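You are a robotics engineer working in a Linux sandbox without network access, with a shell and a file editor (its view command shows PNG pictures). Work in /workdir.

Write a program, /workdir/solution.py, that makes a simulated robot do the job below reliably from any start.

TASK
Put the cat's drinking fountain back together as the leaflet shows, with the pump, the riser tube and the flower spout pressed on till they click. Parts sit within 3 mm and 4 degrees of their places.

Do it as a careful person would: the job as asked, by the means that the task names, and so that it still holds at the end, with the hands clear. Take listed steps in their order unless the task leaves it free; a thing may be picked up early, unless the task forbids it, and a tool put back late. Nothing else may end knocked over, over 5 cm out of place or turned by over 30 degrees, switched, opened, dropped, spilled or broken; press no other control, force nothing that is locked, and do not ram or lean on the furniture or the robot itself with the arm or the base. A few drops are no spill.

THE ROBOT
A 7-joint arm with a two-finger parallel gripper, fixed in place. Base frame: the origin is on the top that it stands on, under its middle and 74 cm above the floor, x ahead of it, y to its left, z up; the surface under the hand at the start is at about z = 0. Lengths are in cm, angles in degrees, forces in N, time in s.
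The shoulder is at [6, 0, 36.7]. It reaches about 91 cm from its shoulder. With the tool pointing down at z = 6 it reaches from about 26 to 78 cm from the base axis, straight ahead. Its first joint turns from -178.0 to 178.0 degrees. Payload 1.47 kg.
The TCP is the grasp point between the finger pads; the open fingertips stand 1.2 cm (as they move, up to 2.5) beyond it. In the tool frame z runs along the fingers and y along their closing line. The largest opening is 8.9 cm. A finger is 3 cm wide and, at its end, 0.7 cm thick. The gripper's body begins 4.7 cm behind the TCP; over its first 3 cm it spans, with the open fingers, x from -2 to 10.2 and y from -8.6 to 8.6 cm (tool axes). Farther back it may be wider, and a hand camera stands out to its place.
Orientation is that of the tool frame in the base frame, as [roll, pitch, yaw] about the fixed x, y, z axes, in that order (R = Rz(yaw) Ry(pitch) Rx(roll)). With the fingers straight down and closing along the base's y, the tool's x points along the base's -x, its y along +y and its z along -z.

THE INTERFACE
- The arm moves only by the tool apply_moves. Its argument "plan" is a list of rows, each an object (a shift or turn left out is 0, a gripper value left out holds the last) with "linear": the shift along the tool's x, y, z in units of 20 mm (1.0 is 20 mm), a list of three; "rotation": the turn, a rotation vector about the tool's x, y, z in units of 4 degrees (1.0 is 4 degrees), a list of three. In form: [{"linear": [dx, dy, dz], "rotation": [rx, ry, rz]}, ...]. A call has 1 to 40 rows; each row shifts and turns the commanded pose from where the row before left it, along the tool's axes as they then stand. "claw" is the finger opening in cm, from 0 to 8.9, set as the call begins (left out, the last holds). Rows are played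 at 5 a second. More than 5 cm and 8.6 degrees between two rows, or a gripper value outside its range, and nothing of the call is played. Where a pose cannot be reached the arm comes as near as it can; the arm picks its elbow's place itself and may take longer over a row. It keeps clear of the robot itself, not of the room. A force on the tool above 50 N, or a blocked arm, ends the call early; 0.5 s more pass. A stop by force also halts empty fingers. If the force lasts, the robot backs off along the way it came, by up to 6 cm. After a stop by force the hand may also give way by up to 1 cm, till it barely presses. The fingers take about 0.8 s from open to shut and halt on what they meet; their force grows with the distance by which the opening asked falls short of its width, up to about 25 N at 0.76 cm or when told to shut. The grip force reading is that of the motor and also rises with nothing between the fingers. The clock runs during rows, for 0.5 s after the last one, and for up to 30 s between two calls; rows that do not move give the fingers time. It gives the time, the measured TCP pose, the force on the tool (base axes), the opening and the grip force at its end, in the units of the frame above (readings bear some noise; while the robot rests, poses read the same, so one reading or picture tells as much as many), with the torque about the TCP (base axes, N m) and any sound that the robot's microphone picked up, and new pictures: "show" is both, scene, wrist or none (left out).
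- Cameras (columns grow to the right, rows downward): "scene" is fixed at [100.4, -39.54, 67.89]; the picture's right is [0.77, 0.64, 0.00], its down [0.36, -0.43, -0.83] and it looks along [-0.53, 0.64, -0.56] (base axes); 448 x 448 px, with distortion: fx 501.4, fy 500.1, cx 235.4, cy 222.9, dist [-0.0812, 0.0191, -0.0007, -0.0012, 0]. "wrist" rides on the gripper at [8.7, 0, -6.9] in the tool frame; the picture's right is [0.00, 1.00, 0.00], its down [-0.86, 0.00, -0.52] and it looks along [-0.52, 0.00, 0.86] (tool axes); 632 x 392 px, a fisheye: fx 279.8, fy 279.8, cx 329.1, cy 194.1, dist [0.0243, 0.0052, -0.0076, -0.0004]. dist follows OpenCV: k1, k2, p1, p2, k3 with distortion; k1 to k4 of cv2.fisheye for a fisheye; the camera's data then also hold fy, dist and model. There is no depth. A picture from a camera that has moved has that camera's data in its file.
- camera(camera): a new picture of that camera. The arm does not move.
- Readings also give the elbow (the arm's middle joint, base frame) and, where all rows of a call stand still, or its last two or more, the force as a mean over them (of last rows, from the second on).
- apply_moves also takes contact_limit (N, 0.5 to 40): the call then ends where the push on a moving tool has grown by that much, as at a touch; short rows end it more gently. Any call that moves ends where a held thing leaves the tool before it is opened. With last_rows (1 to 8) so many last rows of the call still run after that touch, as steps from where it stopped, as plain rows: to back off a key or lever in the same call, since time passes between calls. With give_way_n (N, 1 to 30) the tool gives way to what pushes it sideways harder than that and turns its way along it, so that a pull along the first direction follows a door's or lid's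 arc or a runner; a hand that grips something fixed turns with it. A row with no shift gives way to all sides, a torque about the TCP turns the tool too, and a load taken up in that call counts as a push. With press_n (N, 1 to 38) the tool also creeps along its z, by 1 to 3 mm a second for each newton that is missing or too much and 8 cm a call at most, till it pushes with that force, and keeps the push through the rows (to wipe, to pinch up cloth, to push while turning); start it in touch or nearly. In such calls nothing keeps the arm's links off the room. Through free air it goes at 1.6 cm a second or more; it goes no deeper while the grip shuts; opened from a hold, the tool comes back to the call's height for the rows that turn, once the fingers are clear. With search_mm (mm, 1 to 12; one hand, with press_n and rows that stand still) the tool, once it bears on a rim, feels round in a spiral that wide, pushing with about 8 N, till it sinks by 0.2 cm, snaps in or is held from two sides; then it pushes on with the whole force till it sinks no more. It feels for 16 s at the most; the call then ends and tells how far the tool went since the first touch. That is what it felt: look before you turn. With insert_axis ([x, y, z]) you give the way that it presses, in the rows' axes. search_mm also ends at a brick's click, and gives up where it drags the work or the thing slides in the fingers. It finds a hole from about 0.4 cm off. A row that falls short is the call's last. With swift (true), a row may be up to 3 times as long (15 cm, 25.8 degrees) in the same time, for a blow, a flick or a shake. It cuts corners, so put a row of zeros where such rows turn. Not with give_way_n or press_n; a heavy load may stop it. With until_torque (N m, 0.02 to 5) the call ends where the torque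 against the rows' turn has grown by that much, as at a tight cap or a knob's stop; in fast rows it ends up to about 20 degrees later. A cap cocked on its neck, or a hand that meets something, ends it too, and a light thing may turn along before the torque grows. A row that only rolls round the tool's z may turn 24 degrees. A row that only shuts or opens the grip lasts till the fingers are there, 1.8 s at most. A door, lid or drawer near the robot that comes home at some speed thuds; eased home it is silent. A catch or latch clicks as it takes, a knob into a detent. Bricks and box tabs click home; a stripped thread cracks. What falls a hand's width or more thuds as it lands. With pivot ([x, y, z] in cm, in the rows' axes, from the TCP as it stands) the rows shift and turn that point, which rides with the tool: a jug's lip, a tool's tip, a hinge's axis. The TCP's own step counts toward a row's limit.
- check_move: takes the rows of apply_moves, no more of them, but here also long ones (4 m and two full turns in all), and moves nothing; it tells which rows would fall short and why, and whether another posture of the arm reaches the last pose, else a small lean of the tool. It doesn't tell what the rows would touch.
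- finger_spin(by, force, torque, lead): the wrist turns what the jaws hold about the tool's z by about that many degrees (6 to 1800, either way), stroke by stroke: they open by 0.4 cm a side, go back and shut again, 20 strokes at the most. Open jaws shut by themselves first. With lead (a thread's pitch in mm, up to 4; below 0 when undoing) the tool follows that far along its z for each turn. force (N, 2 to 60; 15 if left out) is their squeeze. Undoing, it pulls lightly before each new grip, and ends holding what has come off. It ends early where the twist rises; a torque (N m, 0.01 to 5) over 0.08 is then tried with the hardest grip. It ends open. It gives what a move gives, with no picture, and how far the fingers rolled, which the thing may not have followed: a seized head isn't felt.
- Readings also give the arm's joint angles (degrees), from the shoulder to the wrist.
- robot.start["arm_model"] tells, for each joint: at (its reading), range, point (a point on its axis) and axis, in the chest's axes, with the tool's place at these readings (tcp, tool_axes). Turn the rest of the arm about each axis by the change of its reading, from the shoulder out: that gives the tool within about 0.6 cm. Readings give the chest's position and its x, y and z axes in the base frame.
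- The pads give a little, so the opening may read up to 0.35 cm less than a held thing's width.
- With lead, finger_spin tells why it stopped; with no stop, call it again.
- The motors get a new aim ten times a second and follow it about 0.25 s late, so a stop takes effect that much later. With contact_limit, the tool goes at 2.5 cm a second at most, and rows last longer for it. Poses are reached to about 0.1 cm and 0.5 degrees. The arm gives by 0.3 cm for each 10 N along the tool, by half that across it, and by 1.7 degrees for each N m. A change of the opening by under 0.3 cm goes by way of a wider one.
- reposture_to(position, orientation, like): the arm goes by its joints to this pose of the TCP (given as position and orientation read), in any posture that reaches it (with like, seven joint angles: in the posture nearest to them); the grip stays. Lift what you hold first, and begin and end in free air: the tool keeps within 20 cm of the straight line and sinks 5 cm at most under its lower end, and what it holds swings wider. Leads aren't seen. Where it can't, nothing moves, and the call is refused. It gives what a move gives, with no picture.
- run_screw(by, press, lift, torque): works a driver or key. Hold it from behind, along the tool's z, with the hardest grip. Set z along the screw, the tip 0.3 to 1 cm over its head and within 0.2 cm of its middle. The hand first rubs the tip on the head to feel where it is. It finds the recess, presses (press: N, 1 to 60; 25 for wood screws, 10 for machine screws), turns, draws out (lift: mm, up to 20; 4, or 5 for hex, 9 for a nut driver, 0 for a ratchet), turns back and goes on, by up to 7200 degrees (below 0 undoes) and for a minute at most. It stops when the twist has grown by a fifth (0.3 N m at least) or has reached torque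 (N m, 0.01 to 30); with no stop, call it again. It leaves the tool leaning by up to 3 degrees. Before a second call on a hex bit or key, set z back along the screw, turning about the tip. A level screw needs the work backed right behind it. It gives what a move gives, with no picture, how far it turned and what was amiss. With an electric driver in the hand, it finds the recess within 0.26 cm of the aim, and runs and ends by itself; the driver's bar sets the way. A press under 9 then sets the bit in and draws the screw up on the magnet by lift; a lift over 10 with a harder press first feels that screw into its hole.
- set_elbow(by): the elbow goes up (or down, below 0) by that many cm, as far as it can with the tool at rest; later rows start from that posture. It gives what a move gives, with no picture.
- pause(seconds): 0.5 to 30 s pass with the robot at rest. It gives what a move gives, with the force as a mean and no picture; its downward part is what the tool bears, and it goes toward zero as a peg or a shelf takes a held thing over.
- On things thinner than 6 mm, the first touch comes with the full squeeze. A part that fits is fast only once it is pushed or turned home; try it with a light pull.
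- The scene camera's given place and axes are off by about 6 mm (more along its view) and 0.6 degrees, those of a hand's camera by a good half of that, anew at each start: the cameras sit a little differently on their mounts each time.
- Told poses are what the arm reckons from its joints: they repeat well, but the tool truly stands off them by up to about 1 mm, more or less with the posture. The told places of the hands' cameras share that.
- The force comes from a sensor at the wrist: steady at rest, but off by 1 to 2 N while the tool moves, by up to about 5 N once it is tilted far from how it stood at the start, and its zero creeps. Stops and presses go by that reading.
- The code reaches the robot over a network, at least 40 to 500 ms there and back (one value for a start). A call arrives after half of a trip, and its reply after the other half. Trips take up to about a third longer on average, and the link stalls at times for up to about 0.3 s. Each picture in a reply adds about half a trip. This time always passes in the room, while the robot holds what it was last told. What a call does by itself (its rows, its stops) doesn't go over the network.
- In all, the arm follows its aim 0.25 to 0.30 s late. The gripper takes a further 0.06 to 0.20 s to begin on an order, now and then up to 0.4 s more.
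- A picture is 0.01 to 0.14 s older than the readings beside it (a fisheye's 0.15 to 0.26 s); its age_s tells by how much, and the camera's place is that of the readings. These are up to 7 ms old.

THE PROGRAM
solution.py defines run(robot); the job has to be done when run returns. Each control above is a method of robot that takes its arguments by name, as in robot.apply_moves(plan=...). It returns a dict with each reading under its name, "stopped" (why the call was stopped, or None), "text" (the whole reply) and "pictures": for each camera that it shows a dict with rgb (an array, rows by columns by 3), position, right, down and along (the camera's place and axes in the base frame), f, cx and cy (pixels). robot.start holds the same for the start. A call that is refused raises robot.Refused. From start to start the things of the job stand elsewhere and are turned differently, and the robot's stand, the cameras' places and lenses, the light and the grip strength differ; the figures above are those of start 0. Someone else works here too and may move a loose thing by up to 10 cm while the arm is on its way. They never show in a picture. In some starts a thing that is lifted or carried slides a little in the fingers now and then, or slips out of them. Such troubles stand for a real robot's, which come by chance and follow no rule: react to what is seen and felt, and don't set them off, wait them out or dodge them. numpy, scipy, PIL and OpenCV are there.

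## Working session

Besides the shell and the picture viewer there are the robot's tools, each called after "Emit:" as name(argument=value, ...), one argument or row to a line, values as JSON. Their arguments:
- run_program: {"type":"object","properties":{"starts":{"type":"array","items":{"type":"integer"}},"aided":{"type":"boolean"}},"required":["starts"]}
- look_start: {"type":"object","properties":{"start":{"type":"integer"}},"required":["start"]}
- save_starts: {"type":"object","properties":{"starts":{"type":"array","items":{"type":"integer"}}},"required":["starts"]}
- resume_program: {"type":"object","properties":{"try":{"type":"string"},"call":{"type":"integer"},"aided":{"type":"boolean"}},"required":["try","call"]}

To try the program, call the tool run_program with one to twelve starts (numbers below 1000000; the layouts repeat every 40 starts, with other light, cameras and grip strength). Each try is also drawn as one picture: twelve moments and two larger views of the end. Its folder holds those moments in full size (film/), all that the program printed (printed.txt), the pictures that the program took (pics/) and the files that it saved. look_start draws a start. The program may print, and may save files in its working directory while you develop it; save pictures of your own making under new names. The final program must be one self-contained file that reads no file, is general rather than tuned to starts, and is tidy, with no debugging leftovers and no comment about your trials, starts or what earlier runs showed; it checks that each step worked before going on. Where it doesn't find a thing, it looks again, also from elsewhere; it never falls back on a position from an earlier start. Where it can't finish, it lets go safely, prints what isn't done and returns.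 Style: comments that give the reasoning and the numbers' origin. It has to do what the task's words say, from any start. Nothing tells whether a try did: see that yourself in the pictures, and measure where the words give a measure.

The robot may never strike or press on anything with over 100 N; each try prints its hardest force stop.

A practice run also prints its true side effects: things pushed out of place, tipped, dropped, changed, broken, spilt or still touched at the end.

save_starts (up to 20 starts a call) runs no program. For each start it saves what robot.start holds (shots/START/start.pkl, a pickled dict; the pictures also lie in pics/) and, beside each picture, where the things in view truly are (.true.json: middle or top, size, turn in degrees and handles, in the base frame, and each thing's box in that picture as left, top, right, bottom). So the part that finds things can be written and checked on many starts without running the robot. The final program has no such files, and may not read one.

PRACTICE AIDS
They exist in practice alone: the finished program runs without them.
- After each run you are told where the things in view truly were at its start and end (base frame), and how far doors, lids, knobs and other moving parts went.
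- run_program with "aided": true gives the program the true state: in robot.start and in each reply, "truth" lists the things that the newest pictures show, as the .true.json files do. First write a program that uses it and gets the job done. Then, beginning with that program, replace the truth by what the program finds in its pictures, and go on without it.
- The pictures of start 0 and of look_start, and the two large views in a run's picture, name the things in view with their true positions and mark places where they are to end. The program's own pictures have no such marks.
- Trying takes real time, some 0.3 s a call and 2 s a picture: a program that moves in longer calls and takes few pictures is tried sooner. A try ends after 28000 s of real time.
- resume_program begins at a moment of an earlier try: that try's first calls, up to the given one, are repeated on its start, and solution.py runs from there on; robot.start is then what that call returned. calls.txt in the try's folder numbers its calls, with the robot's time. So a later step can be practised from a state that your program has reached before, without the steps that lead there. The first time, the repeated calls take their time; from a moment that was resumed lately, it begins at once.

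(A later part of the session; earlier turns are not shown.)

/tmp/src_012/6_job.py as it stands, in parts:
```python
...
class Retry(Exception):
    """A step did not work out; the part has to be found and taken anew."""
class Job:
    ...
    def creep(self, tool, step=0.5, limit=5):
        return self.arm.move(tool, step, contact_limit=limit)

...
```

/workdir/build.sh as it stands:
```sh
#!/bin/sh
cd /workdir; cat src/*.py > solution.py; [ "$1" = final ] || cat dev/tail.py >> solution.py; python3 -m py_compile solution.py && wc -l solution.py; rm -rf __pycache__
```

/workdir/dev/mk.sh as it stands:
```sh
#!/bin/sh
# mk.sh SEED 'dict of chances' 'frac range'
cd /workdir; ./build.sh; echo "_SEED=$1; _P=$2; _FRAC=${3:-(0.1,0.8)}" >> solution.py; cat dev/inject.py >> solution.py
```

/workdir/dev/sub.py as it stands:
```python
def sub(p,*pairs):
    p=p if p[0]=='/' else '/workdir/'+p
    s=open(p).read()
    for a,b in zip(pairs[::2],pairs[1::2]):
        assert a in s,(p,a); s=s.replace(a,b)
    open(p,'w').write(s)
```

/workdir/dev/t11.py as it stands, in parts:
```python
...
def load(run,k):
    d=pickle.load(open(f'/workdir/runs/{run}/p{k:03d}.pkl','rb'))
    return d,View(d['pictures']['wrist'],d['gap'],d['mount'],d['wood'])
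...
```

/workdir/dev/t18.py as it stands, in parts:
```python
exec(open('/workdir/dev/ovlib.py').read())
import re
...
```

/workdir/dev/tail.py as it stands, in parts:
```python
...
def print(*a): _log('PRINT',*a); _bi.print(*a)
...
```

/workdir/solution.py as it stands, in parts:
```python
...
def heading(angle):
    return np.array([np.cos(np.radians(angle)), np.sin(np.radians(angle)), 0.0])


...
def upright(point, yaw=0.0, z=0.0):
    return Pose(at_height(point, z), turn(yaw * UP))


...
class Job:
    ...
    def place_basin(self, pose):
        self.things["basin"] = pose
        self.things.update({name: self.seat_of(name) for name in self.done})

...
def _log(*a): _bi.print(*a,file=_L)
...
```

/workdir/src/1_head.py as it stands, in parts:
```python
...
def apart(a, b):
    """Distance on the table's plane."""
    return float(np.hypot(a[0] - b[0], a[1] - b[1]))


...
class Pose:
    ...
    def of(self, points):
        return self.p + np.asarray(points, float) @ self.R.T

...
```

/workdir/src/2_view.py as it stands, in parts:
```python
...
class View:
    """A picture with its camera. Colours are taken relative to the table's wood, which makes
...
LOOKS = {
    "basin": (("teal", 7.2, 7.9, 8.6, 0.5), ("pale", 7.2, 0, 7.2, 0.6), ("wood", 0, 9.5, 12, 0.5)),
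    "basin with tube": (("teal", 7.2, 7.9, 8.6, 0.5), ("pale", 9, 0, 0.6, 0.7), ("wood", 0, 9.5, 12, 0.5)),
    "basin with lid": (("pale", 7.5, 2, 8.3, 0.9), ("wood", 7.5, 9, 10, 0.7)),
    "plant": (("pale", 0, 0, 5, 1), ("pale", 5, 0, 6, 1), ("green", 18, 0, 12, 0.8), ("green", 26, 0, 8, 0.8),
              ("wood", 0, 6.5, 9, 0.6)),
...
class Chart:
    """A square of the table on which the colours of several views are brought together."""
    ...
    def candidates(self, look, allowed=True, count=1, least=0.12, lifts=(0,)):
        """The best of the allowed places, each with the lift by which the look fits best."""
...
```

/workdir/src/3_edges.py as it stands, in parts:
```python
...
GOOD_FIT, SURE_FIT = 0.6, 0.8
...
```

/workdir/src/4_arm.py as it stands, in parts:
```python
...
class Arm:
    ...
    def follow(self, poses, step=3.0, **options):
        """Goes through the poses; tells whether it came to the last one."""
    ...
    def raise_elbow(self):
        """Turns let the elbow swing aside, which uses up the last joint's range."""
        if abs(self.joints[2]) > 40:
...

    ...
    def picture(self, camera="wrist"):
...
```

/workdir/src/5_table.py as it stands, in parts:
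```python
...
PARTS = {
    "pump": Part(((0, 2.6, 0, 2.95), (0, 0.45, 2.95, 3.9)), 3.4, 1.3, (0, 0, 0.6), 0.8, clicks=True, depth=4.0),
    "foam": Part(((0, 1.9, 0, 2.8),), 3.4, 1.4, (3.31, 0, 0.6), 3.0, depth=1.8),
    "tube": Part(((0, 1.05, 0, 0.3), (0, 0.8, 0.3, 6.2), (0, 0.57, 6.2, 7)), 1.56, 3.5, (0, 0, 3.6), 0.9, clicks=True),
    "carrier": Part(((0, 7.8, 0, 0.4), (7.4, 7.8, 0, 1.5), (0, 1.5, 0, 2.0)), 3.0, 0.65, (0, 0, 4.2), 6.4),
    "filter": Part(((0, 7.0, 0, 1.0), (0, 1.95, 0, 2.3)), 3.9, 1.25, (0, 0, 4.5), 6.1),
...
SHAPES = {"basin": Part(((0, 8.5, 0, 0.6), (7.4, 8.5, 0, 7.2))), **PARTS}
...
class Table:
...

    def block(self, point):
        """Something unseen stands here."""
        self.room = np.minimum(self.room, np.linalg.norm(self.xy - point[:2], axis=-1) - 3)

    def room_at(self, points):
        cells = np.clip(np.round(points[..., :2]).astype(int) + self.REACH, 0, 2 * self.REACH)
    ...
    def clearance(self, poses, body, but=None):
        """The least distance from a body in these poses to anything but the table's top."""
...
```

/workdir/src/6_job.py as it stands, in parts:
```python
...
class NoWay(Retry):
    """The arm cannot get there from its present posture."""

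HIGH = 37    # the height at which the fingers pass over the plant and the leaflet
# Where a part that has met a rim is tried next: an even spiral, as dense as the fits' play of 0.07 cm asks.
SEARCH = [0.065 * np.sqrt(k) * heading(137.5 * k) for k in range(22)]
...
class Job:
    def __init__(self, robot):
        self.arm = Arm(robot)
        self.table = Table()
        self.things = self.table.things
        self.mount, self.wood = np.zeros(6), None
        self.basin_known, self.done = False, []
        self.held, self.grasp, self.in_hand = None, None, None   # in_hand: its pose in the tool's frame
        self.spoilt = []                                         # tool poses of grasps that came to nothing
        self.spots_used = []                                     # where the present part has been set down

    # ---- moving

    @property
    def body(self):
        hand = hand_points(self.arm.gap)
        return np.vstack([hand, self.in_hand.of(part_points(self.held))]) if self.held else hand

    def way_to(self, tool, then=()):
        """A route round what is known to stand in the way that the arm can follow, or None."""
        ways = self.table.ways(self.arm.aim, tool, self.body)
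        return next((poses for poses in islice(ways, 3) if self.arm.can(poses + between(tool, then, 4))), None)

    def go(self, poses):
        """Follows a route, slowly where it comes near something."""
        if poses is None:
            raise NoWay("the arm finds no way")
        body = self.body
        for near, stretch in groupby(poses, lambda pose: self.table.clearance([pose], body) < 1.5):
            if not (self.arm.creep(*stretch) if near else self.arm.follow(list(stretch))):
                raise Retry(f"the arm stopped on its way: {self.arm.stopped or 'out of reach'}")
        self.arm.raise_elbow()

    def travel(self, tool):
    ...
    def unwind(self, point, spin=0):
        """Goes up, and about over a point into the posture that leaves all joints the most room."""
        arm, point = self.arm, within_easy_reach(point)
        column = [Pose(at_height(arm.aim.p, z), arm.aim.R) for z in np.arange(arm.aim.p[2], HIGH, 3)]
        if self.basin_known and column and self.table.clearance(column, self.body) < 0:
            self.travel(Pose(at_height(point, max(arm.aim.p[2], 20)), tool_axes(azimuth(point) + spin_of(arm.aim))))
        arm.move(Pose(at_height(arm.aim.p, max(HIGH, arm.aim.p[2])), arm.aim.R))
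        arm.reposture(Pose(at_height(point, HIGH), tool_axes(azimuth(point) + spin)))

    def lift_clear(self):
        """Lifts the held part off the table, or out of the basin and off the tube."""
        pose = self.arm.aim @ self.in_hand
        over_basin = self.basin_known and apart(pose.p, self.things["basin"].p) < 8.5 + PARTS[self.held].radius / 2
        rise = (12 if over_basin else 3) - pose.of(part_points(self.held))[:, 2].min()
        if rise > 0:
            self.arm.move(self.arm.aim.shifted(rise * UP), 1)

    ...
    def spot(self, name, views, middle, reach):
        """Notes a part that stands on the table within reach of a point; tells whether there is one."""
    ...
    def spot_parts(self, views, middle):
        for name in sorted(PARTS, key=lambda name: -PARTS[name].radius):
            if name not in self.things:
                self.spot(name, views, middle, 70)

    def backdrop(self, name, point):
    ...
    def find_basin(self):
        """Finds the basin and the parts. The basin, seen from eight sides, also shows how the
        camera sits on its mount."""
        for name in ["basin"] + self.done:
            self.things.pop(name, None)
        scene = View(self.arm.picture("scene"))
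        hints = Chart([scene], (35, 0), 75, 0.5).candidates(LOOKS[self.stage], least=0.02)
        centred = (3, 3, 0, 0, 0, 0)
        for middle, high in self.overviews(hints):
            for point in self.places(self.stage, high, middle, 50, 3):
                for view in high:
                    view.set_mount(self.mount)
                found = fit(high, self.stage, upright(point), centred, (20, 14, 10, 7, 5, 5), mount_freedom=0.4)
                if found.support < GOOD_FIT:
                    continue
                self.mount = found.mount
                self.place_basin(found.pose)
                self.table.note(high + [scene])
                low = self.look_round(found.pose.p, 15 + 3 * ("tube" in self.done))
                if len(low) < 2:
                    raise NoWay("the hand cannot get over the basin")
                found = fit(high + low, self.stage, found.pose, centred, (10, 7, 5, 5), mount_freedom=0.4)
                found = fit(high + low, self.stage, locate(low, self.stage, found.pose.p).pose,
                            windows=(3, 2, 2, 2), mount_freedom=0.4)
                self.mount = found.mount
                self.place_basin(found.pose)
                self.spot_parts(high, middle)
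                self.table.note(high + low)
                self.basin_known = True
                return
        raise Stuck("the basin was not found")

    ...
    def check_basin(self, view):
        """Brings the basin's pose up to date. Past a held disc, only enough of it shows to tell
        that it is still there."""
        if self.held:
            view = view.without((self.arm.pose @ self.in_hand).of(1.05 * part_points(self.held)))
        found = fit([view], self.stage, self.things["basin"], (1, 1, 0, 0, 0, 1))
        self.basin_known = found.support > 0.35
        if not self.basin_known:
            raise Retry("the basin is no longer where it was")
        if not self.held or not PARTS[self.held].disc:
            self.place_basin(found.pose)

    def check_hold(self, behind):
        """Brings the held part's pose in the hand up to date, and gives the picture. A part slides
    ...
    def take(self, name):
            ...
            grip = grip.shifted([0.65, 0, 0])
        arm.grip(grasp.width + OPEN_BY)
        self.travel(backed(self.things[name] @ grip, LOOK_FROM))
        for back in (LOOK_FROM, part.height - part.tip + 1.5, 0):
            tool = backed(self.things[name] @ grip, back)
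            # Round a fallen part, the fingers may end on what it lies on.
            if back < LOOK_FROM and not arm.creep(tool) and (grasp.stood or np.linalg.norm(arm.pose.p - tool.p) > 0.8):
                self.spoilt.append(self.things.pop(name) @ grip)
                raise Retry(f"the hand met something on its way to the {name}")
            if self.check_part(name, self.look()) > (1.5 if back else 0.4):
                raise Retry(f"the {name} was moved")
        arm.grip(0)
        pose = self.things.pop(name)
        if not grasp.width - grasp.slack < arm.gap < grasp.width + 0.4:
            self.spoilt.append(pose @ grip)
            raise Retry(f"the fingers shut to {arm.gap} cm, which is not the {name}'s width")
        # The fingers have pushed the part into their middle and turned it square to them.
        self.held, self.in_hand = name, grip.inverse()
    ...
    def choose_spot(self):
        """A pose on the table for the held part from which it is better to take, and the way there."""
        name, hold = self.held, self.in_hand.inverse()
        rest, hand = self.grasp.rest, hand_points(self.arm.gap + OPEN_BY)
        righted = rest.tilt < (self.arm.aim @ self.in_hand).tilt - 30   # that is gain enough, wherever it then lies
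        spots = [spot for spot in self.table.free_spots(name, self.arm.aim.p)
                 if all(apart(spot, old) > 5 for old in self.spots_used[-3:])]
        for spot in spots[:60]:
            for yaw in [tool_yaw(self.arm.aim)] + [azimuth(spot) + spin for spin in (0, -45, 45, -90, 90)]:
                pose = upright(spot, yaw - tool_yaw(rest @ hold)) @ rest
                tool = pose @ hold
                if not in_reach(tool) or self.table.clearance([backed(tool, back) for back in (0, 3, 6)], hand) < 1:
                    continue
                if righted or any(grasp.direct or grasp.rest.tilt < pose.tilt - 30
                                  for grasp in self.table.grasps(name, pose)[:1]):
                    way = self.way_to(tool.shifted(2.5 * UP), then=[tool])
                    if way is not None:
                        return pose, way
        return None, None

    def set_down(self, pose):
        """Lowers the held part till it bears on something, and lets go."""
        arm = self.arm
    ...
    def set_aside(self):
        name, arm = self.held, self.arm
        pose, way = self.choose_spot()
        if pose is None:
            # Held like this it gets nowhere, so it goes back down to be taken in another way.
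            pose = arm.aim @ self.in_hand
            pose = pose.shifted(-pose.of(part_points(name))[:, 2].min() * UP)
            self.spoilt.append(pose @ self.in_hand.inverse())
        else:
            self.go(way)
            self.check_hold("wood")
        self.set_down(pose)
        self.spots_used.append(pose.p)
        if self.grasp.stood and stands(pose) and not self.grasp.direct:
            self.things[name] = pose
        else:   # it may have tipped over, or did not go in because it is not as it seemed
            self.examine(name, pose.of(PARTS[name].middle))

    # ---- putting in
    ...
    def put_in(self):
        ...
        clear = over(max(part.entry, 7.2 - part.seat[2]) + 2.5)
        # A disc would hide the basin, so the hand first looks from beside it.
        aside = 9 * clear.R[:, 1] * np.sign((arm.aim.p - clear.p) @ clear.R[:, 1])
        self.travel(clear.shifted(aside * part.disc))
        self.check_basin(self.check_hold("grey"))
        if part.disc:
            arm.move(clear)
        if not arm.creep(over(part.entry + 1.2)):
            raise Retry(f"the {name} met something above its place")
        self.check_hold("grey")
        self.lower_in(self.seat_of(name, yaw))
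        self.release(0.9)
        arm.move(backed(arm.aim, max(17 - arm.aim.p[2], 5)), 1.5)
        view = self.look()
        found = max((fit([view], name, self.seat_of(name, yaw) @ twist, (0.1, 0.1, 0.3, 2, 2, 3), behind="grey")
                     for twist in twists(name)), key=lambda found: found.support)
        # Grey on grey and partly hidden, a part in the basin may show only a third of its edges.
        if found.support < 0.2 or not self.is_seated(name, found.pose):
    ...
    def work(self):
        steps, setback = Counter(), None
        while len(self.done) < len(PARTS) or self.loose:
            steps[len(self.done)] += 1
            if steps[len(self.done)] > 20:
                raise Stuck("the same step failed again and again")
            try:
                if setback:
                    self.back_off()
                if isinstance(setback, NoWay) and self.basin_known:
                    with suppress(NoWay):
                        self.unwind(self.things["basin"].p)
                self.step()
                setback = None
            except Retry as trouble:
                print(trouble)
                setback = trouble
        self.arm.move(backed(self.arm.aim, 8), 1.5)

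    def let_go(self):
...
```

View /tmp/m.png

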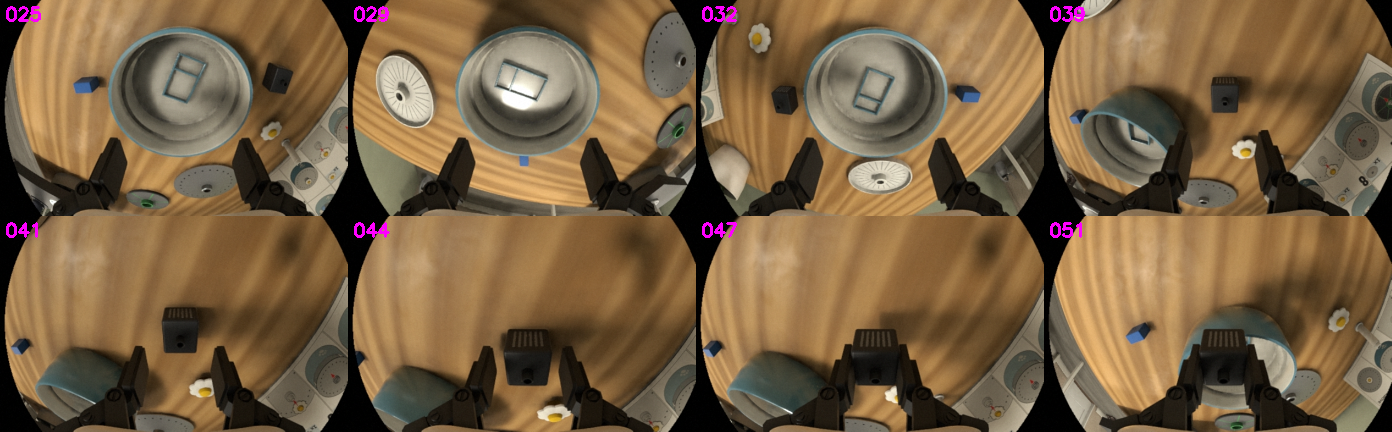

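```bash
cd /workdir; cp -r src /tmp/src_051; python3 - <<'E'
import sys; sys.path.insert(0,'/workdir/dev')
from sub import sub
sub('src/5_table.py',
'''    def block(self, point):
        """Something unseen stands here."""
        self.room = np.minimum(self.room, np.linalg.norm(self.xy - point[:2], axis=-1) - 3)

''','''    @property
    def top(self):
        """The height of the tallest of the things."""
        return max([pose.p[2] + SHAPES[name].height for name, pose in self.things.items()], default=0)

''')
sub('src/6_job.py',
'''HIGH = 37    # the height at which the fingers pass over the plant and the leaflet
''','''class Amiss(Retry):
    """Things do not stand where they were seen, and all have to be found anew."""


HIGH = 37       # the height at which the fingers pass over the plant and the leaflet
MOVED_BY = 10   # how far someone else may move a thing
''',
'''        self.basin_known, self.done = False, []
''','''        self.basin_known, self.done = False, []
        self.wary = False                                        # whether a fast move has been stopped
''',
'''        """Follows a route, slowly where it comes near something."""
        if poses is None:
            raise NoWay("the arm finds no way")
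        body = self.body
        for near, stretch in groupby(poses, lambda pose: self.table.clearance([pose], body) < 1.5):
            if not (self.arm.creep(*stretch) if near else self.arm.follow(list(stretch))):
                raise Retry(f"the arm stopped on its way: {self.arm.stopped or 'out of reach'}")
        self.arm.raise_elbow()
''','''        """Follows a route, slowly where it comes near something or is so low that a thing may have
        been moved into it."""
        if poses is None:
            raise NoWay("the arm finds no way")
        arm, start, body = self.arm, self.arm.aim.p, self.body

        def risky(pose):
            straight_up = apart(pose.p, start) < 0.1 and pose.p[2] > start[2]
            low = pose.of(body)[:, 2].min() < self.table.top + 0.5 and not straight_up
            return self.wary or low or self.table.clearance([pose], body) < 1.5

        for slow, stretch in groupby(poses, risky):
            if not (arm.creep(*stretch) if slow else arm.follow(list(stretch))):
                if not arm.stopped:
                    raise NoWay("the arm fell short on its way")
                self.wary |= not slow
                raise Amiss(f"the arm stopped on its way: {arm.stopped}")
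        arm.raise_elbow()
''',
'''        if self.basin_known and column and self.table.clearance(column, self.body) < 0:''',
'''        if column and self.table.clearance(column, self.body) < 0:''',
'''        over_basin = self.basin_known and apart(pose.p, self.things["basin"].p) < 8.5 + PARTS[self.held].radius / 2
''','''        over_basin = not self.basin_known or apart(pose.p, self.things["basin"].p) < 8.5 + PARTS[self.held].radius / 2
''',
'''            if name not in self.things:
                self.spot(name, views, middle, 70)
''','''            if name not in self.done:
                self.spot(name, views, middle, 70)
''',
'''        for name in ["basin"] + self.done:
            self.things.pop(name, None)
        scene = View(self.arm.picture("scene"))
        hints = Chart([scene], (35, 0), 75, 0.5).candidates(LOOKS[self.stage], least=0.02)
''','''        hints = [self.things["basin"].p] if "basin" in self.things else []
        for name in ["basin"] + self.done:
            self.things.pop(name, None)
        scene = View(self.arm.picture("scene"))
        hints += Chart([scene], (35, 0), 75, 0.5).candidates(LOOKS[self.stage], least=0.02)
''',
'''                            windows=(3, 2, 2, 2), mount_freedom=0.4)
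                self.mount = found.mount
''','''                            windows=(3, 2, 2, 2), mount_freedom=0.4)
                if found.support < GOOD_FIT:
                    raise Amiss("the pictures of the basin do not agree")
                self.mount = found.mount
''',
'''        self.basin_known = found.support > 0.35
        if not self.basin_known:
            raise Retry("the basin is no longer where it was")
''','''        if found.support < 0.35:
            raise Amiss("the basin is no longer where it was")
''',
'''                raise Retry(f"the hand met something on its way to the {name}")
''','''                raise (Amiss if grasp.stood else Retry)(f"the hand met something on its way to the {name}")
''',
'''                 if all(apart(spot, old) > 5 for old in self.spots_used[-3:])]
''','''                 if all(apart(spot, old) > 5 for old in self.spots_used[-3:])]
        if not self.basin_known:   # it may stand anywhere near its old place; the open fingers need 5 cm
            keep_off = MOVED_BY + SHAPES["basin"].radius + max(PARTS[name].radius, 5)
            spots.sort(key=lambda spot: max(keep_off - apart(spot, self.things["basin"].p), 0))
''',
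'''        else:
            self.go(way)
            self.check_hold("wood")
        self.set_down(pose)
        self.spots_used.append(pose.p)
''','''        else:
            self.spots_used.append(pose.p)
            self.go(way)
            self.check_hold("wood")
        self.set_down(pose)
''',
'''        else:   # it may have tipped over, or did not go in because it is not as it seemed
''','''        elif self.basin_known:   # it may have tipped over, or did not go in because it is not as it seemed
''',
'''            raise Retry(f"the {name} met something above its place")
''','''            raise Amiss(f"the {name} met something above its place")
''',
'''                setback = trouble
''','''                setback = trouble
                self.basin_known &= not isinstance(trouble, Amiss)
''')
E
./build.sh; grep -h -o "stopped in row [0-9]*: [a-z ]*\|out of reach[a-z ,]*" runs/04*/log.txt runs/03*/log.txt | sed 's/row [0-9]*//' | sort | uniq -c; grep -h "PRINT the arm stopped" runs/0[345]*/log.txt | cut -c1-110 | sed 's/[0-9]\+/N/g' | sort | uniq -c; cat dev/inject.py
```

```text
1679 solution.py
    431 out of reach, approached as far as the arm can
     31 stopped in : it sank and bears again
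      1 stopped in : the arm was blocked 
    655 stopped in : the force on the tool changed by as much as was asked
     11 stopped in : the held thing left the tool
# appended after the tail: drops parts on their way, as a slip would
_go=Job.go; _dropped=set(); _rng=[None]
def _g(s,poses):
    import inspect
    if _rng[0] is None: _rng[0]=np.random.default_rng(int(abs(s.arm.pose.p.sum())*100)+_SEED)
    if s.held and poses and s.held not in _dropped and inspect.stack()[2].function=='put_in':
        _dropped.add(s.held); rng=_rng[0]
        if rng.random()<_P.get(s.held,0):
            k=max(1,int(len(poses)*rng.uniform(*_FRAC))); arm=s.arm; arm.follow(poses[:k]); rest=poses[k:k+3] or [arm.aim]
            hg=arm.held_gap; arm.held_gap=0; arm.follow(rest,claw=min(arm.gap+1.2,8.9)); arm.grip(0,holds=False)
            _log('DROP',s.held,arm.pose.p); raise Retry('injected slip of the '+s.held)
    return _go(s,poses)
Job.go=_g
```

```bash
cd /workdir; cat > dev/inject3.py <<'E'
# appended after the tail: the believed basin is shifted, as if the real one had been moved
_take=Job.take; _st={}
def _t(s,name):
    if not _st:
        rng=np.random.default_rng(int(abs(s.arm.pose.p.sum())*100)+_SEED)
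        _st.update(rng=rng,at=set(rng.choice(list(PARTS),_N,replace=False)))
    if name in _st['at']:
        _st['at'].discard(name); rng=_st['rng']; b=s.things['basin']
        d=rng.uniform(*_D)*heading(rng.uniform(0,360))
        s.place_basin(upright(b.p+d,b.yaw+rng.uniform(-10,10))); _log('DROP basin@%s:%.1f'%(name,np.linalg.norm(d)))
    return _take(s,name)
Job.take=_t
E
cat > dev/mk3.sh <<'E'
#!/bin/sh
# mk3.sh SEED N 'distance range' 'extra code'
cd /workdir; ./build.sh; echo "_SEED=$1; _N=$2; _D=${3:-(3,10)}; $4" >> solution.py; cat dev/inject3.py >> solution.py
E
chmod +x dev/mk3.sh; dev/mk3.sh 1 2 "(3,10)"
```

```text
1679 solution.py
```

Emit:
run_program(
  starts=[138,0,3,6,9,12,15,21,24,27],
  aided=true,
)

```text
start 138: the program ran to its end; ended at 493 s after 330 calls; force stops 0; side effects: none; picture: runs/053_start138/film.png
truly, at the start (base frame, cm): fountain basin middle [53.1, -18.1, 3.6], turned 2.0 degrees; foam block middle [47.5, -3.9, 1.4], turned -156.0 degrees; filter carrier middle [74.6, -7.3, 1.0], turned -85.0 degrees; carbon filter middle [13.1, -24.3, 1.2], turned 180.0 degrees; steel drinking lid middle [30.5, -35.6, 1.4], turned 174.0 degrees; cordless pump middle [61.0, -31.3, 2.0], turned 18.0 degrees; riser tube middle [50.5, -46.2, 3.5], turned 27.0 degrees; flower spout middle [52.2, -37.9, 1.4], turned 137.0 degrees
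truly, at the end (base frame, cm): fountain basin middle [53.1, -18.1, 3.6], turned 2.0 degrees; steel drinking lid middle [53.1, -18.2, 8.1], turned -162.0 degrees; flower spout middle [53.1, -18.1, 11.2], turned -130.0 degrees
the basin is no longer where it was
the basin is no longer where it was
the flower was moved

start 0: the program ran to its end; ended at 607 s after 381 calls; force stops 0; side effects: none; picture: runs/053_start0/film.png
truly, at the start (base frame, cm): fountain basin middle [38.8, 33.3, 3.6], turned -101.0 degrees; foam block middle [36.6, 19.1, 1.4], turned 85.0 degrees; filter carrier middle [10.0, 39.6, 1.0], turned 0.0 degrees; carbon filter middle [78.1, 28.2, 1.2], turned 9.0 degrees; steel drinking lid middle [60.4, 40.7, 1.4], turned 0.0 degrees; cordless pump middle [38.7, 50.0, 2.0], turned -158.0 degrees; riser tube middle [46.7, 13.8, 3.5], turned 8.0 degrees; flower spout middle [28.6, 16.4, 1.4], turned 37.0 degrees
truly, at the end (base frame, cm): fountain basin middle [38.8, 33.3, 3.6], turned -101.0 degrees; steel drinking lid middle [38.8, 33.3, 8.1], turned 15.0 degrees; flower spout middle [38.8, 33.3, 11.2], turned 91.0 degrees; leaflet middle [36.0, 64.5, 13.3], turned -1.0 degrees
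the basin is no longer where it was
the basin is no longer where it was

start 3: the program ran to its end; ended at 661 s after 338 calls; force stops 0; side effects: none; picture: runs/053_start3/film.png
truly, at the start (base frame, cm): fountain basin middle [41.7, 12.2, 3.6], turned 53.0 degrees; foam block middle [19.4, -8.5, 1.4], turned 47.0 degrees; filter carrier middle [73.3, 17.8, 1.0], turned -158.0 degrees; carbon filter middle [21.7, -33.2, 1.2], turned -156.0 degrees; steel drinking lid middle [38.1, -18.2, 1.4], turned -135.0 degrees; cordless pump middle [50.5, -4.4, 2.0], turned -144.0 degrees; riser tube middle [52.4, 23.0, 3.5], turned 49.0 degrees; flower spout middle [61.0, 3.6, 1.4], turned -46.0 degrees; leaflet middle [65.9, -22.8, 13.3], turned -129.0 degrees
truly, at the end (base frame, cm): fountain basin middle [40.8, 11.9, 3.6], turned 53.0 degrees; steel drinking lid middle [40.9, 11.9, 8.1], turned -120.0 degrees; flower spout middle [40.8, 11.9, 11.2], turned -44.0 degrees
the arm stopped on its way: stopped in row 40: the force on the tool changed by as much as was asked; the commanded pose now lies on the row's line, as far along as the tool got
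the basin is no longer where it was

start 6: the program ran to its end; ended at 613 s after 396 calls; force stops 0; side effects: none; picture: runs/053_start6/film.png
truly, at the start (base frame, cm): fountain basin middle [44.5, -25.8, 3.6], turned -174.0 degrees; foam block middle [35.6, -10.3, 1.4], turned 154.0 degrees; filter carrier middle [75.5, -30.9, 1.0], turned -154.0 degrees; carbon filter middle [7.0, -23.7, 1.2], turned -175.0 degrees; steel drinking lid middle [24.5, -35.5, 1.4], turned 180.0 degrees; cordless pump middle [45.2, -12.7, 2.0], turned 11.0 degrees; riser tube middle [45.7, -40.8, 3.5], turned 162.0 degrees; flower spout middle [58.1, -15.4, 1.4], turned -96.0 degrees
truly, at the end (base frame, cm): fountain basin middle [44.5, -25.8, 3.6], turned -174.0 degrees; steel drinking lid middle [44.6, -25.8, 8.1], turned -180.0 degrees; flower spout middle [44.5, -25.8, 11.2], turned 132.0 degrees; leaflet middle [45.7, -57.7, 13.3], turned 175.0 degrees
the part slipped out of the fingers
the basin is no longer where it was
the basin is no longer where it was

start 9: the program ran to its end; ended at 710 s after 478 calls; force stops 0; side effects: none; picture: runs/053_start9/film.png
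truly, at the start (base frame, cm): fountain basin middle [49.6, -24.2, 3.6], turned 178.0 degrees; foam block middle [65.5, -11.8, 1.4], turned -40.0 degrees; filter carrier middle [80.2, -27.5, 1.0], turned 153.0 degrees; carbon filter middle [21.0, -12.3, 1.2], turned -176.0 degrees; steel drinking lid middle [29.8, -31.2, 1.4], turned -178.0 degrees; cordless pump middle [62.7, -39.0, 2.0], turned 117.0 degrees; riser tube middle [44.4, -10.8, 3.5], turned 79.0 degrees; flower spout middle [64.6, -28.6, 1.4], turned 166.0 degrees
truly, at the end (base frame, cm): fountain basin middle [49.6, -24.2, 3.6], turned 178.0 degrees; steel drinking lid middle [49.6, -24.2, 8.1], turned -150.0 degrees; flower spout middle [49.6, -24.2, 11.2], turned 127.0 degrees; leaflet middle [55.4, -56.3, 13.3], turned 179.0 degrees
the basin is no longer where it was
the part slipped out of the fingers
the carrier was moved
the arm stopped on its way: stopped in row 5: the force on the tool changed by as much as was asked; the commanded pose now lies on the row's line, as far along as the tool got

start 12: the program ran to its end; ended at 667 s after 403 calls; force stops 0; side effects: none; picture: runs/053_start12/film.png
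truly, at the start (base frame, cm): fountain basin middle [44.1, -31.4, 3.6], turned 178.0 degrees; foam block middle [26.1, -15.4, 1.4], turned -172.0 degrees; filter carrier middle [70.1, -22.5, 1.0], turned -156.0 degrees; carbon filter middle [6.6, -24.9, 1.2], turned 172.0 degrees; steel drinking lid middle [24.5, -40.5, 1.4], turned 180.0 degrees; cordless pump middle [39.8, -14.1, 2.0], turned -171.0 degrees; riser tube middle [31.7, -52.3, 3.5], turned 30.0 degrees; flower spout middle [48.5, -49.8, 1.4], turned 160.0 degrees; leaflet middle [44.9, -65.8, 13.3], turned 178.0 degrees
truly, at the end (base frame, cm): fountain basin middle [44.1, -31.4, 3.6], turned 178.0 degrees; steel drinking lid middle [44.2, -31.4, 8.1], turned 178.0 degrees; flower spout middle [44.1, -31.4, 11.2], turned 89.0 degrees; leaflet middle [44.9, -65.8, 13.3], turned 178.0 degrees
the basin is no longer where it was
the basin is no longer where it was
the part slipped out of the fingers
the part slipped out of the fingers

start 15: the program ran to its end; ended at 688 s after 428 calls; force stops 0; side effects: none; picture: runs/053_start15/film.png
truly, at the start (base frame, cm): fountain basin middle [54.2, -10.0, 3.6], turned 92.0 degrees; foam block middle [40.4, -12.6, 1.4], turned 10.0 degrees; filter carrier middle [83.2, -23.9, 1.0], turned 172.0 degrees; carbon filter middle [22.5, -7.1, 1.2], turned 145.0 degrees; steel drinking lid middle [31.1, -27.3, 1.4], turned -180.0 degrees; cordless pump middle [62.7, -25.7, 2.0], turned 37.0 degrees; riser tube middle [54.4, -22.2, 3.5], turned -32.0 degrees; flower spout middle [46.3, -25.5, 1.4], turned 72.0 degrees
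truly, at the end (base frame, cm): fountain basin middle [51.2, -7.6, 3.6], turned 85.0 degrees; steel drinking lid middle [51.3, -7.7, 8.1], turned -165.0 degrees; flower spout middle [51.2, -7.6, 11.2], turned 94.0 degrees
the pump was moved
the basin is no longer where it was
the part slipped out of the fingers
the hand met something on its way to the carrier

start 21: the program ran to its end; ended at 572 s after 371 calls; force stops 0; side effects: none; picture: runs/053_start21/film.png
truly, at the start (base frame, cm): fountain basin middle [39.7, -27.3, 3.6], turned 177.0 degrees; foam block middle [26.7, -15.8, 1.4], turned 165.0 degrees; filter carrier middle [60.4, -12.8, 1.0], turned -68.0 degrees; carbon filter middle [1.2, -33.4, 1.2], turned -163.0 degrees; steel drinking lid middle [19.5, -35.5, 1.4], turned 180.0 degrees; cordless pump middle [44.4, -13.3, 2.0], turned -150.0 degrees; riser tube middle [27.3, -23.1, 3.5], turned -50.0 degrees; flower spout middle [54.2, -37.9, 1.4], turned -42.0 degrees
truly, at the end (base frame, cm): fountain basin middle [43.6, -32.8, 3.6], turned 178.0 degrees; steel drinking lid middle [43.7, -32.8, 8.1], turned -90.0 degrees; flower spout middle [43.6, -32.8, 11.2], turned -46.0 degrees; leaflet middle [41.7, -59.5, 13.3], turned 179.0 degrees
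the basin is no longer where it was
the basin is no longer where it was
the basin is no longer where it was

start 24: the program ran to its end; ended at 609 s after 319 calls; force stops 0; side effects: none; picture: runs/053_start24/film.png
truly, at the start (base frame, cm): fountain basin middle [50.0, -23.1, 3.6], turned 180.0 degrees; foam block middle [35.5, -6.9, 1.4], turned -5.0 degrees; filter carrier middle [68.0, 0.0, 1.0], turned -147.0 degrees; carbon filter middle [9.7, -33.1, 1.2], turned -168.0 degrees; steel drinking lid middle [31.1, -24.1, 1.4], turned 179.0 degrees; cordless pump middle [41.5, -5.9, 2.0], turned -49.0 degrees; riser tube middle [62.5, -18.6, 3.5], turned 143.0 degrees; flower spout middle [42.3, -37.6, 1.4], turned -77.0 degrees
truly, at the end (base frame, cm): fountain basin middle [50.0, -23.1, 3.6], turned 180.0 degrees; steel drinking lid middle [50.1, -23.2, 8.1], turned -165.0 degrees; flower spout middle [50.0, -23.1, 11.2], turned 46.0 degrees; leaflet middle [52.4, -54.6, 13.3], turned -175.0 degrees
the basin is no longer where it was
the basin is no longer where it was

start 27: the program ran to its end; ended at 635 s after 398 calls; force stops 0; side effects: none; picture: runs/053_start27/film.png
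truly, at the start (base frame, cm): fountain basin middle [34.9, -35.3, 3.6], turned 95.0 degrees; foam block middle [22.4, -38.6, 1.4], turned -134.0 degrees; filter carrier middle [62.2, -35.8, 1.0], turned 159.0 degrees; carbon filter middle [6.1, -22.9, 1.2], turned -170.0 degrees; steel drinking lid middle [9.5, -40.5, 1.4], turned 180.0 degrees; cordless pump middle [20.1, -17.6, 2.0], turned -1.0 degrees; riser tube middle [29.9, -15.3, 3.5], turned -64.0 degrees; flower spout middle [43.1, -20.8, 1.4], turned 103.0 degrees
truly, at the end (base frame, cm): fountain basin middle [34.9, -35.3, 3.6], turned 95.0 degrees; steel drinking lid middle [34.9, -35.3, 8.1], turned 155.0 degrees; flower spout middle [34.9, -35.3, 11.2], turned 3.0 degrees; leaflet middle [27.3, -64.7, 13.3], turned 175.0 degrees
the basin is no longer where it was
the pump was moved
the hand met something on its way to the foam
the arm finds no way
```

```bash
cd /workdir; for s in 3 15 21 9 27; do echo "== $s $(./ev2 053 $s 700 | tr '\n' ' ')"; done; cat > dev/bas.py <<'E'
import glob,pickle,sys,numpy as np
for s in sys.argv[2:]:
    last=None
    for f in sorted(glob.glob(f'/workdir/runs/{sys.argv[1]}_start{s}/p[0-9]*.pkl')):
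        r=pickle.load(open(f,'rb'))
        for t in r.get('truth',[]):
            if 'basin' in t['name']:
                if last is not None and np.hypot(*(np.array(t['centre'])-last[1])[:2])>0.5: print(s,last[0],'->',f[-8:-4],last[1],t['centre'],'held',r['held'])
                last=(f[-8:-4],t['centre'])
E
python3 dev/bas.py 053 3 15 21
```

```text
== 3 U g(s42 l0 r44 ->IN) g(s-8 l20 r16 ->0) g(s-127 l0 r28 ->IN) g(s3 l0 r51 ->IN)  DROP basin@carrier:5.7 g(s-22 l50 r68 ->0) [the arm stopped on its way: stopped in row 4] U g(s-0 l0 r57 ->IN)  DROP basin@filter:6.6 g(s-2 l0 r36 ->IN) [the basin is no longer where it was] U g(s62 l0 r49 ->IN) g(s30 l0 r36 ->IN) g(s10 l0 r55 ->IN) 
== 15 U  DROP basin@pump:7.8 g(s61 l0 r62 ->IN) [the pump was moved] g(s66 l0 r58 ->IN) [the basin is no longer where it was] U g(s82 l0 r52 ->IN) g(s31 l0 r36 ->IN) g(s-65 l0 r53 ->IN)  DROP basin@carrier:7.3 g(s-20 l50 r79 ->0) [the part slipped out of the fingers] F ex(0.0/0) g(s-20 l50 r79 ->0) g(s-0 l0 r58 ->IN) [the hand met something on its way to the car] U g(s-33 l0 r58 ->IN) g(s4 l10 r18 ->0) g(s-0 l0 r34 ->IN) g(s17 l0 r37 ->IN) g(s-16 l0 r47 ->IN) 
== 21 U g(s48 l0 r40 ->IN) [the basin is no longer where it was] U g(s4 l0 r36 ->IN) g(s23 l0 r26 ->IN)  DROP basin@tube:5.1 g(s2 l0 r31 ->IN) [the basin is no longer where it was] U g(s5 l0 r36 ->IN) g(s5 l0 r55 ->IN) g(s-5 l0 r33 ->IN)  DROP basin@lid:9.4 g(s24 l0 r38 ->IN) [the basin is no longer where it was] U g(s-51 l0 r40 ->IN) g(s11 l0 r61 ->IN) 
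== 9 U g(s61 l0 r68 ->0) g(s127 l0 r49 ->IN)  DROP basin@foam:9.1 g(s-29 l0 r60 ->IN) [the basin is no longer where it was] [the part slipped out of the fingers] U F ex(90.0/90) g(s2 l0 r49 ->90) ex(90.0/90) g(s-44 l30 r47 ->0) ex(True) g(s-36 l0 r49 ->IN) g(s-29 l0 r39 ->IN)  DROP basin@carrier:4.0 U g(s-6 l40 r78 ->0) [the carrier was moved] g(s-136 l20 r76 ->0) [the arm stopped on its way: stopped in row 5] U g(s2 l0 r52 ->IN) g(s12 l10 r19 ->0) g(s-60 l0 r31 ->IN) g(s-6 l0 r39 ->IN) g(s12 l0 r65 ->IN) 
== 27 U  DROP basin@pump:4.0 g(s50 l0 r22 ->IN) [the basin is no longer where it was] U g(s-73 l0 r34 ->IN) [the pump was moved] g(s-60 l0 r35 ->IN)  DROP basin@foam:8.9 g(s23 l10 r41 ->0) g(s-74 l0 r34 ->IN) [the hand met something on its way to the foa] U g(s15 l20 r33 ->0) g(s-81 l0 r28 ->IN) g(s3 l0 r28 ->IN) U g(s57 l0 r66 ->IN) [the arm finds no way] U U g(s132 l10 r66 ->0) g(s-5 l0 r55 ->IN) g(s-5 l0 r23 ->IN) g(s55 l0 r40 ->IN) g(s73 l0 r42 ->IN) 
3 p039 -> p040 [41.7, 12.2, 3.6] [40.8, 11.9, 3.6] held carrier
15 p061 -> p062 [54.2, -10.0, 3.6] [51.2, -7.6, 3.6] held carrier
21 p010 -> p011 [39.7, -27.3, 3.6] [43.6, -32.8, 3.6] held None
```

```bash
cd /workdir; dev/mk.sh 5 "dict(pump=.35,foam=.35,tube=.35,carrier=.25,filter=.25,lid=.25,flower=.35)" "(0.1,0.6)"
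```

```text
1679 solution.py
```

Emit:
run_program(
  starts=[1,4,7,10,13,16,19,22,25,28],
  aided=true,
)

```text
start 1: the program ran to its end; ended at 683 s after 349 calls; force stops 0; side effects: none; picture: runs/054_start1/film.png
truly, at the start (base frame, cm): fountain basin middle [33.9, -41.7, 3.6], turned -27.0 degrees; foam block middle [29.5, -24.0, 1.4], turned -33.0 degrees; filter carrier middle [64.1, -33.8, 1.0], turned -149.0 degrees; carbon filter middle [-8.5, -29.5, 1.2], turned -177.0 degrees; steel drinking lid middle [10.6, -39.4, 1.4], turned -172.0 degrees; cordless pump middle [28.5, -17.9, 2.0], turned 112.0 degrees; riser tube middle [35.8, -18.6, 3.5], turned -156.0 degrees; flower spout middle [45.5, -20.1, 1.4], turned 48.0 degrees
truly, at the end (base frame, cm): fountain basin middle [33.9, -41.7, 3.6], turned -27.0 degrees; steel drinking lid middle [33.9, -41.8, 8.1], turned -147.0 degrees; flower spout middle [33.9, -41.7, 11.2], turned 20.0 degrees; leaflet middle [35.4, -65.2, 13.3], turned -178.0 degrees
the pump is no longer where it was
injected slip of the tube
injected slip of the carrier

start 4: the program ran to its end; ended at 469 s after 268 calls; force stops 0; side effects: none; picture: runs/054_start4/film.png
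truly, at the start (base frame, cm): fountain basin middle [33.3, -1.7, 3.6], turned 82.0 degrees; foam block middle [38.9, -26.4, 1.4], turned -148.0 degrees; filter carrier middle [60.1, -23.6, 1.0], turned 165.0 degrees; carbon filter middle [-4.2, -28.7, 1.2], turned 148.0 degrees; steel drinking lid middle [23.7, -26.7, 1.4], turned 2.0 degrees; cordless pump middle [44.2, -23.7, 2.0], turned 84.0 degrees; riser tube middle [44.4, -29.7, 3.5], turned 136.0 degrees; flower spout middle [53.3, -3.3, 1.4], turned 66.0 degrees; leaflet middle [38.8, -50.2, 13.3], turned -176.0 degrees
truly, at the end (base frame, cm): fountain basin middle [33.3, -1.7, 3.6], turned 83.0 degrees; steel drinking lid middle [33.2, -1.7, 8.1], turned 38.0 degrees; flower spout middle [33.3, -1.7, 11.2], turned 84.0 degrees
injected slip of the carrier

start 7: the program ran to its end; ended at 510 s after 282 calls; force stops 0; side effects: none; picture: runs/054_start7/film.png
truly, at the start (base frame, cm): fountain basin middle [34.7, -18.4, 3.6], turned -104.0 degrees; foam block middle [33.8, -33.6, 1.4], turned 40.0 degrees; filter carrier middle [67.9, -40.4, 1.0], turned -169.0 degrees; carbon filter middle [11.3, -24.2, 1.2], turned -180.0 degrees; steel drinking lid middle [20.6, -42.4, 1.4], turned 180.0 degrees; cordless pump middle [43.0, -44.4, 2.0], turned -6.0 degrees; riser tube middle [65.9, -14.2, 3.5], turned -91.0 degrees; flower spout middle [43.4, -34.1, 1.4], turned 16.0 degrees; leaflet middle [45.4, -64.2, 13.3], turned 180.0 degrees
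truly, at the end (base frame, cm): fountain basin middle [34.7, -18.5, 3.6], turned -104.0 degrees; steel drinking lid middle [34.7, -18.5, 8.1], turned -179.0 degrees; flower spout middle [34.7, -18.5, 11.2], turned 29.0 degrees
injected slip of the tube

start 10: the program ran to its end; ended at 506 s after 343 calls; force stops 0; side effects: none; picture: runs/054_start10/film.png
truly, at the start (base frame, cm): fountain basin middle [47.1, 8.5, 3.6], turned -40.0 degrees; foam block middle [61.9, 13.4, 1.4], turned 131.0 degrees; filter carrier middle [66.6, 27.3, 1.0], turned -127.0 degrees; carbon filter middle [19.9, -21.8, 1.2], turned -161.0 degrees; steel drinking lid middle [42.4, -14.8, 1.4], turned -135.0 degrees; cordless pump middle [47.2, 35.9, 2.0], turned -88.0 degrees; riser tube middle [38.1, 20.9, 3.5], turned -21.0 degrees; flower spout middle [57.9, -2.3, 1.4], turned -147.0 degrees
truly, at the end (base frame, cm): fountain basin middle [47.1, 8.5, 3.6], turned -40.0 degrees; steel drinking lid middle [47.2, 8.5, 8.1], turned -114.0 degrees; flower spout middle [47.1, 8.5, 11.2], turned -83.0 degrees; leaflet middle [78.4, -13.3, 13.3], turned -135.0 degrees
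injected slip of the foam
injected slip of the lid

start 13: the program ran to its end; ended at 958 s after 637 calls; force stops 0; side effects: none; picture: runs/054_start13/film.png
truly, at the start (base frame, cm): fountain basin middle [44.6, 1.9, 3.6], turned 136.0 degrees; foam block middle [31.5, -4.0, 1.4], turned 25.0 degrees; filter carrier middle [26.5, 25.8, 1.0], turned -22.0 degrees; carbon filter middle [59.8, -35.6, 1.2], turned -69.0 degrees; steel drinking lid middle [66.8, -4.4, 1.4], turned -45.0 degrees; cordless pump middle [42.3, 19.3, 2.0], turned -105.0 degrees; riser tube middle [60.9, 10.7, 3.5], turned 38.0 degrees; flower spout middle [24.8, 4.9, 1.4], turned -164.0 degrees; leaflet middle [64.2, 26.5, 13.3], turned -46.0 degrees
truly, at the end (base frame, cm): fountain basin middle [44.6, 1.9, 3.6], turned 136.0 degrees; steel drinking lid middle [44.6, 1.9, 8.1], turned -44.0 degrees; flower spout middle [44.6, 1.9, 11.2], turned 135.0 degrees; leaflet middle [64.2, 26.5, 13.3], turned -46.0 degrees
injected slip of the pump
injected slip of the foam
the foam is no longer where it was
injected slip of the tube
the arm finds no way
injected slip of the flower

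start 16: the program ran to its end; ended at 482 s after 295 calls; force stops 0; side effects: none; picture: runs/054_start16/film.png
truly, at the start (base frame, cm): fountain basin middle [40.0, 33.0, 3.6], turned 0.0 degrees; foam block middle [37.2, 12.6, 1.4], turned -29.0 degrees; filter carrier middle [12.4, 37.6, 1.0], turned 15.0 degrees; carbon filter middle [79.1, 21.3, 1.2], turned -9.0 degrees; steel drinking lid middle [60.0, 40.5, 1.4], turned -1.0 degrees; cordless pump middle [41.4, 46.5, 2.0], turned 111.0 degrees; riser tube middle [43.1, 19.1, 3.5], turned 31.0 degrees; flower spout middle [32.7, 47.2, 1.4], turned -54.0 degrees; fern middle [-4.0, 56.0, 17.0], turned 130.0 degrees; leaflet middle [41.0, 63.0, 13.3], turned 3.0 degrees
truly, at the end (base frame, cm): fountain basin middle [40.0, 33.0, 3.6], turned 0.0 degrees; steel drinking lid middle [40.1, 33.1, 8.1], turned 1.0 degrees; flower spout middle [40.0, 33.0, 11.2], turned 1.0 degrees; leaflet middle [41.0, 63.0, 13.3], turned 3.0 degrees
the carrier was moved
injected slip of the filter

start 19: the program ran to its end; ended at 680 s after 410 calls; force stops 0; side effects: none; picture: runs/054_start19/film.png
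truly, at the start (base frame, cm): fountain basin middle [28.0, -39.5, 3.6], turned -6.0 degrees; foam block middle [11.5, -32.0, 1.4], turned -81.0 degrees; filter carrier middle [36.6, -6.3, 1.0], turned -64.0 degrees; carbon filter middle [18.8, -73.2, 1.2], turned -103.0 degrees; steel drinking lid middle [40.3, -60.0, 1.4], turned -88.0 degrees; cordless pump middle [41.9, -32.6, 2.0], turned -73.0 degrees; riser tube middle [24.4, -54.5, 3.5], turned 102.0 degrees; flower spout middle [31.6, -24.8, 1.4], turned -168.0 degrees; leaflet middle [62.1, -42.0, 13.3], turned -86.0 degrees
truly, at the end (base frame, cm): fountain basin middle [28.0, -39.5, 3.6], turned -6.0 degrees; steel drinking lid middle [28.1, -39.5, 8.1], turned -96.0 degrees; flower spout middle [28.0, -39.5, 11.2], turned 41.0 degrees; leaflet middle [62.1, -42.0, 13.3], turned -86.0 degrees
injected slip of the tube

start 22: the program ran to its end; ended at 566 s after 308 calls; force stops 0; side effects: none; picture: runs/054_start22/film.png
truly, at the start (base frame, cm): fountain basin middle [33.9, 29.4, 3.6], turned -86.0 degrees; foam block middle [45.6, 44.5, 1.4], turned -135.0 degrees; filter carrier middle [44.9, 60.8, 1.0], turned -68.0 degrees; carbon filter middle [22.6, -2.4, 1.2], turned -75.0 degrees; steel drinking lid middle [40.5, 9.5, 1.4], turned -90.0 degrees; cordless pump middle [19.7, 40.9, 2.0], turned 142.0 degrees; riser tube middle [15.5, 48.8, 3.5], turned 179.0 degrees; flower spout middle [33.5, 42.8, 1.4], turned -98.0 degrees; leaflet middle [64.6, 27.5, 13.3], turned -90.0 degrees
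truly, at the end (base frame, cm): fountain basin middle [33.9, 29.4, 3.6], turned -86.0 degrees; steel drinking lid middle [33.9, 29.5, 8.1], turned -56.0 degrees; flower spout middle [33.9, 29.4, 11.2], turned -130.0 degrees; leaflet middle [64.6, 27.5, 13.3], turned -90.0 degrees
injected slip of the lid

start 25: the program ran to its end; ended at 675 s after 452 calls; force stops 0; side effects: none; picture: runs/054_start25/film.png
truly, at the start (base frame, cm): fountain basin middle [54.0, -21.5, 3.6], turned 89.0 degrees; foam block middle [36.5, -36.2, 1.4], turned 150.0 degrees; filter carrier middle [79.9, -28.2, 1.0], turned 144.0 degrees; carbon filter middle [13.3, -25.7, 1.2], turned -165.0 degrees; steel drinking lid middle [34.2, -22.1, 1.4], turned 174.0 degrees; cordless pump middle [57.2, 1.0, 2.0], turned -85.0 degrees; riser tube middle [58.5, -7.8, 3.5], turned -25.0 degrees; flower spout middle [67.2, -12.0, 1.4], turned -61.0 degrees; leaflet middle [52.6, -53.0, 13.3], turned -173.0 degrees
truly, at the end (base frame, cm): fountain basin middle [54.0, -21.5, 3.6], turned 89.0 degrees; steel drinking lid middle [54.0, -21.5, 8.1], turned -151.0 degrees; flower spout middle [54.0, -21.5, 11.2], turned -90.0 degrees; leaflet middle [52.6, -53.0, 13.3], turned -173.0 degrees
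injected slip of the pump
injected slip of the foam
injected slip of the flower

start 28: the program ran to its end; ended at 560 s after 310 calls; force stops 0; side effects: none; picture: runs/054_start28/film.png
truly, at the start (base frame, cm): fountain basin middle [41.9, 32.2, 3.6], turned -1.0 degrees; foam block middle [16.0, 37.7, 1.4], turned 16.0 degrees; filter carrier middle [39.8, 58.7, 1.0], turned -79.0 degrees; carbon filter middle [23.3, 0.8, 1.2], turned -97.0 degrees; steel drinking lid middle [42.4, 12.0, 1.4], turned 1.0 degrees; cordless pump middle [24.7, 25.0, 2.0], turned 3.0 degrees; riser tube middle [30.0, 38.1, 3.5], turned -159.0 degrees; flower spout middle [20.8, 45.1, 1.4], turned -9.0 degrees
truly, at the end (base frame, cm): fountain basin middle [41.9, 32.2, 3.6], turned -1.0 degrees; steel drinking lid middle [41.9, 32.3, 8.1], turned 119.0 degrees; flower spout middle [41.9, 32.2, 11.2], turned -49.0 degrees; leaflet middle [65.3, 26.9, 13.3], turned -90.0 degrees
injected slip of the foam
```

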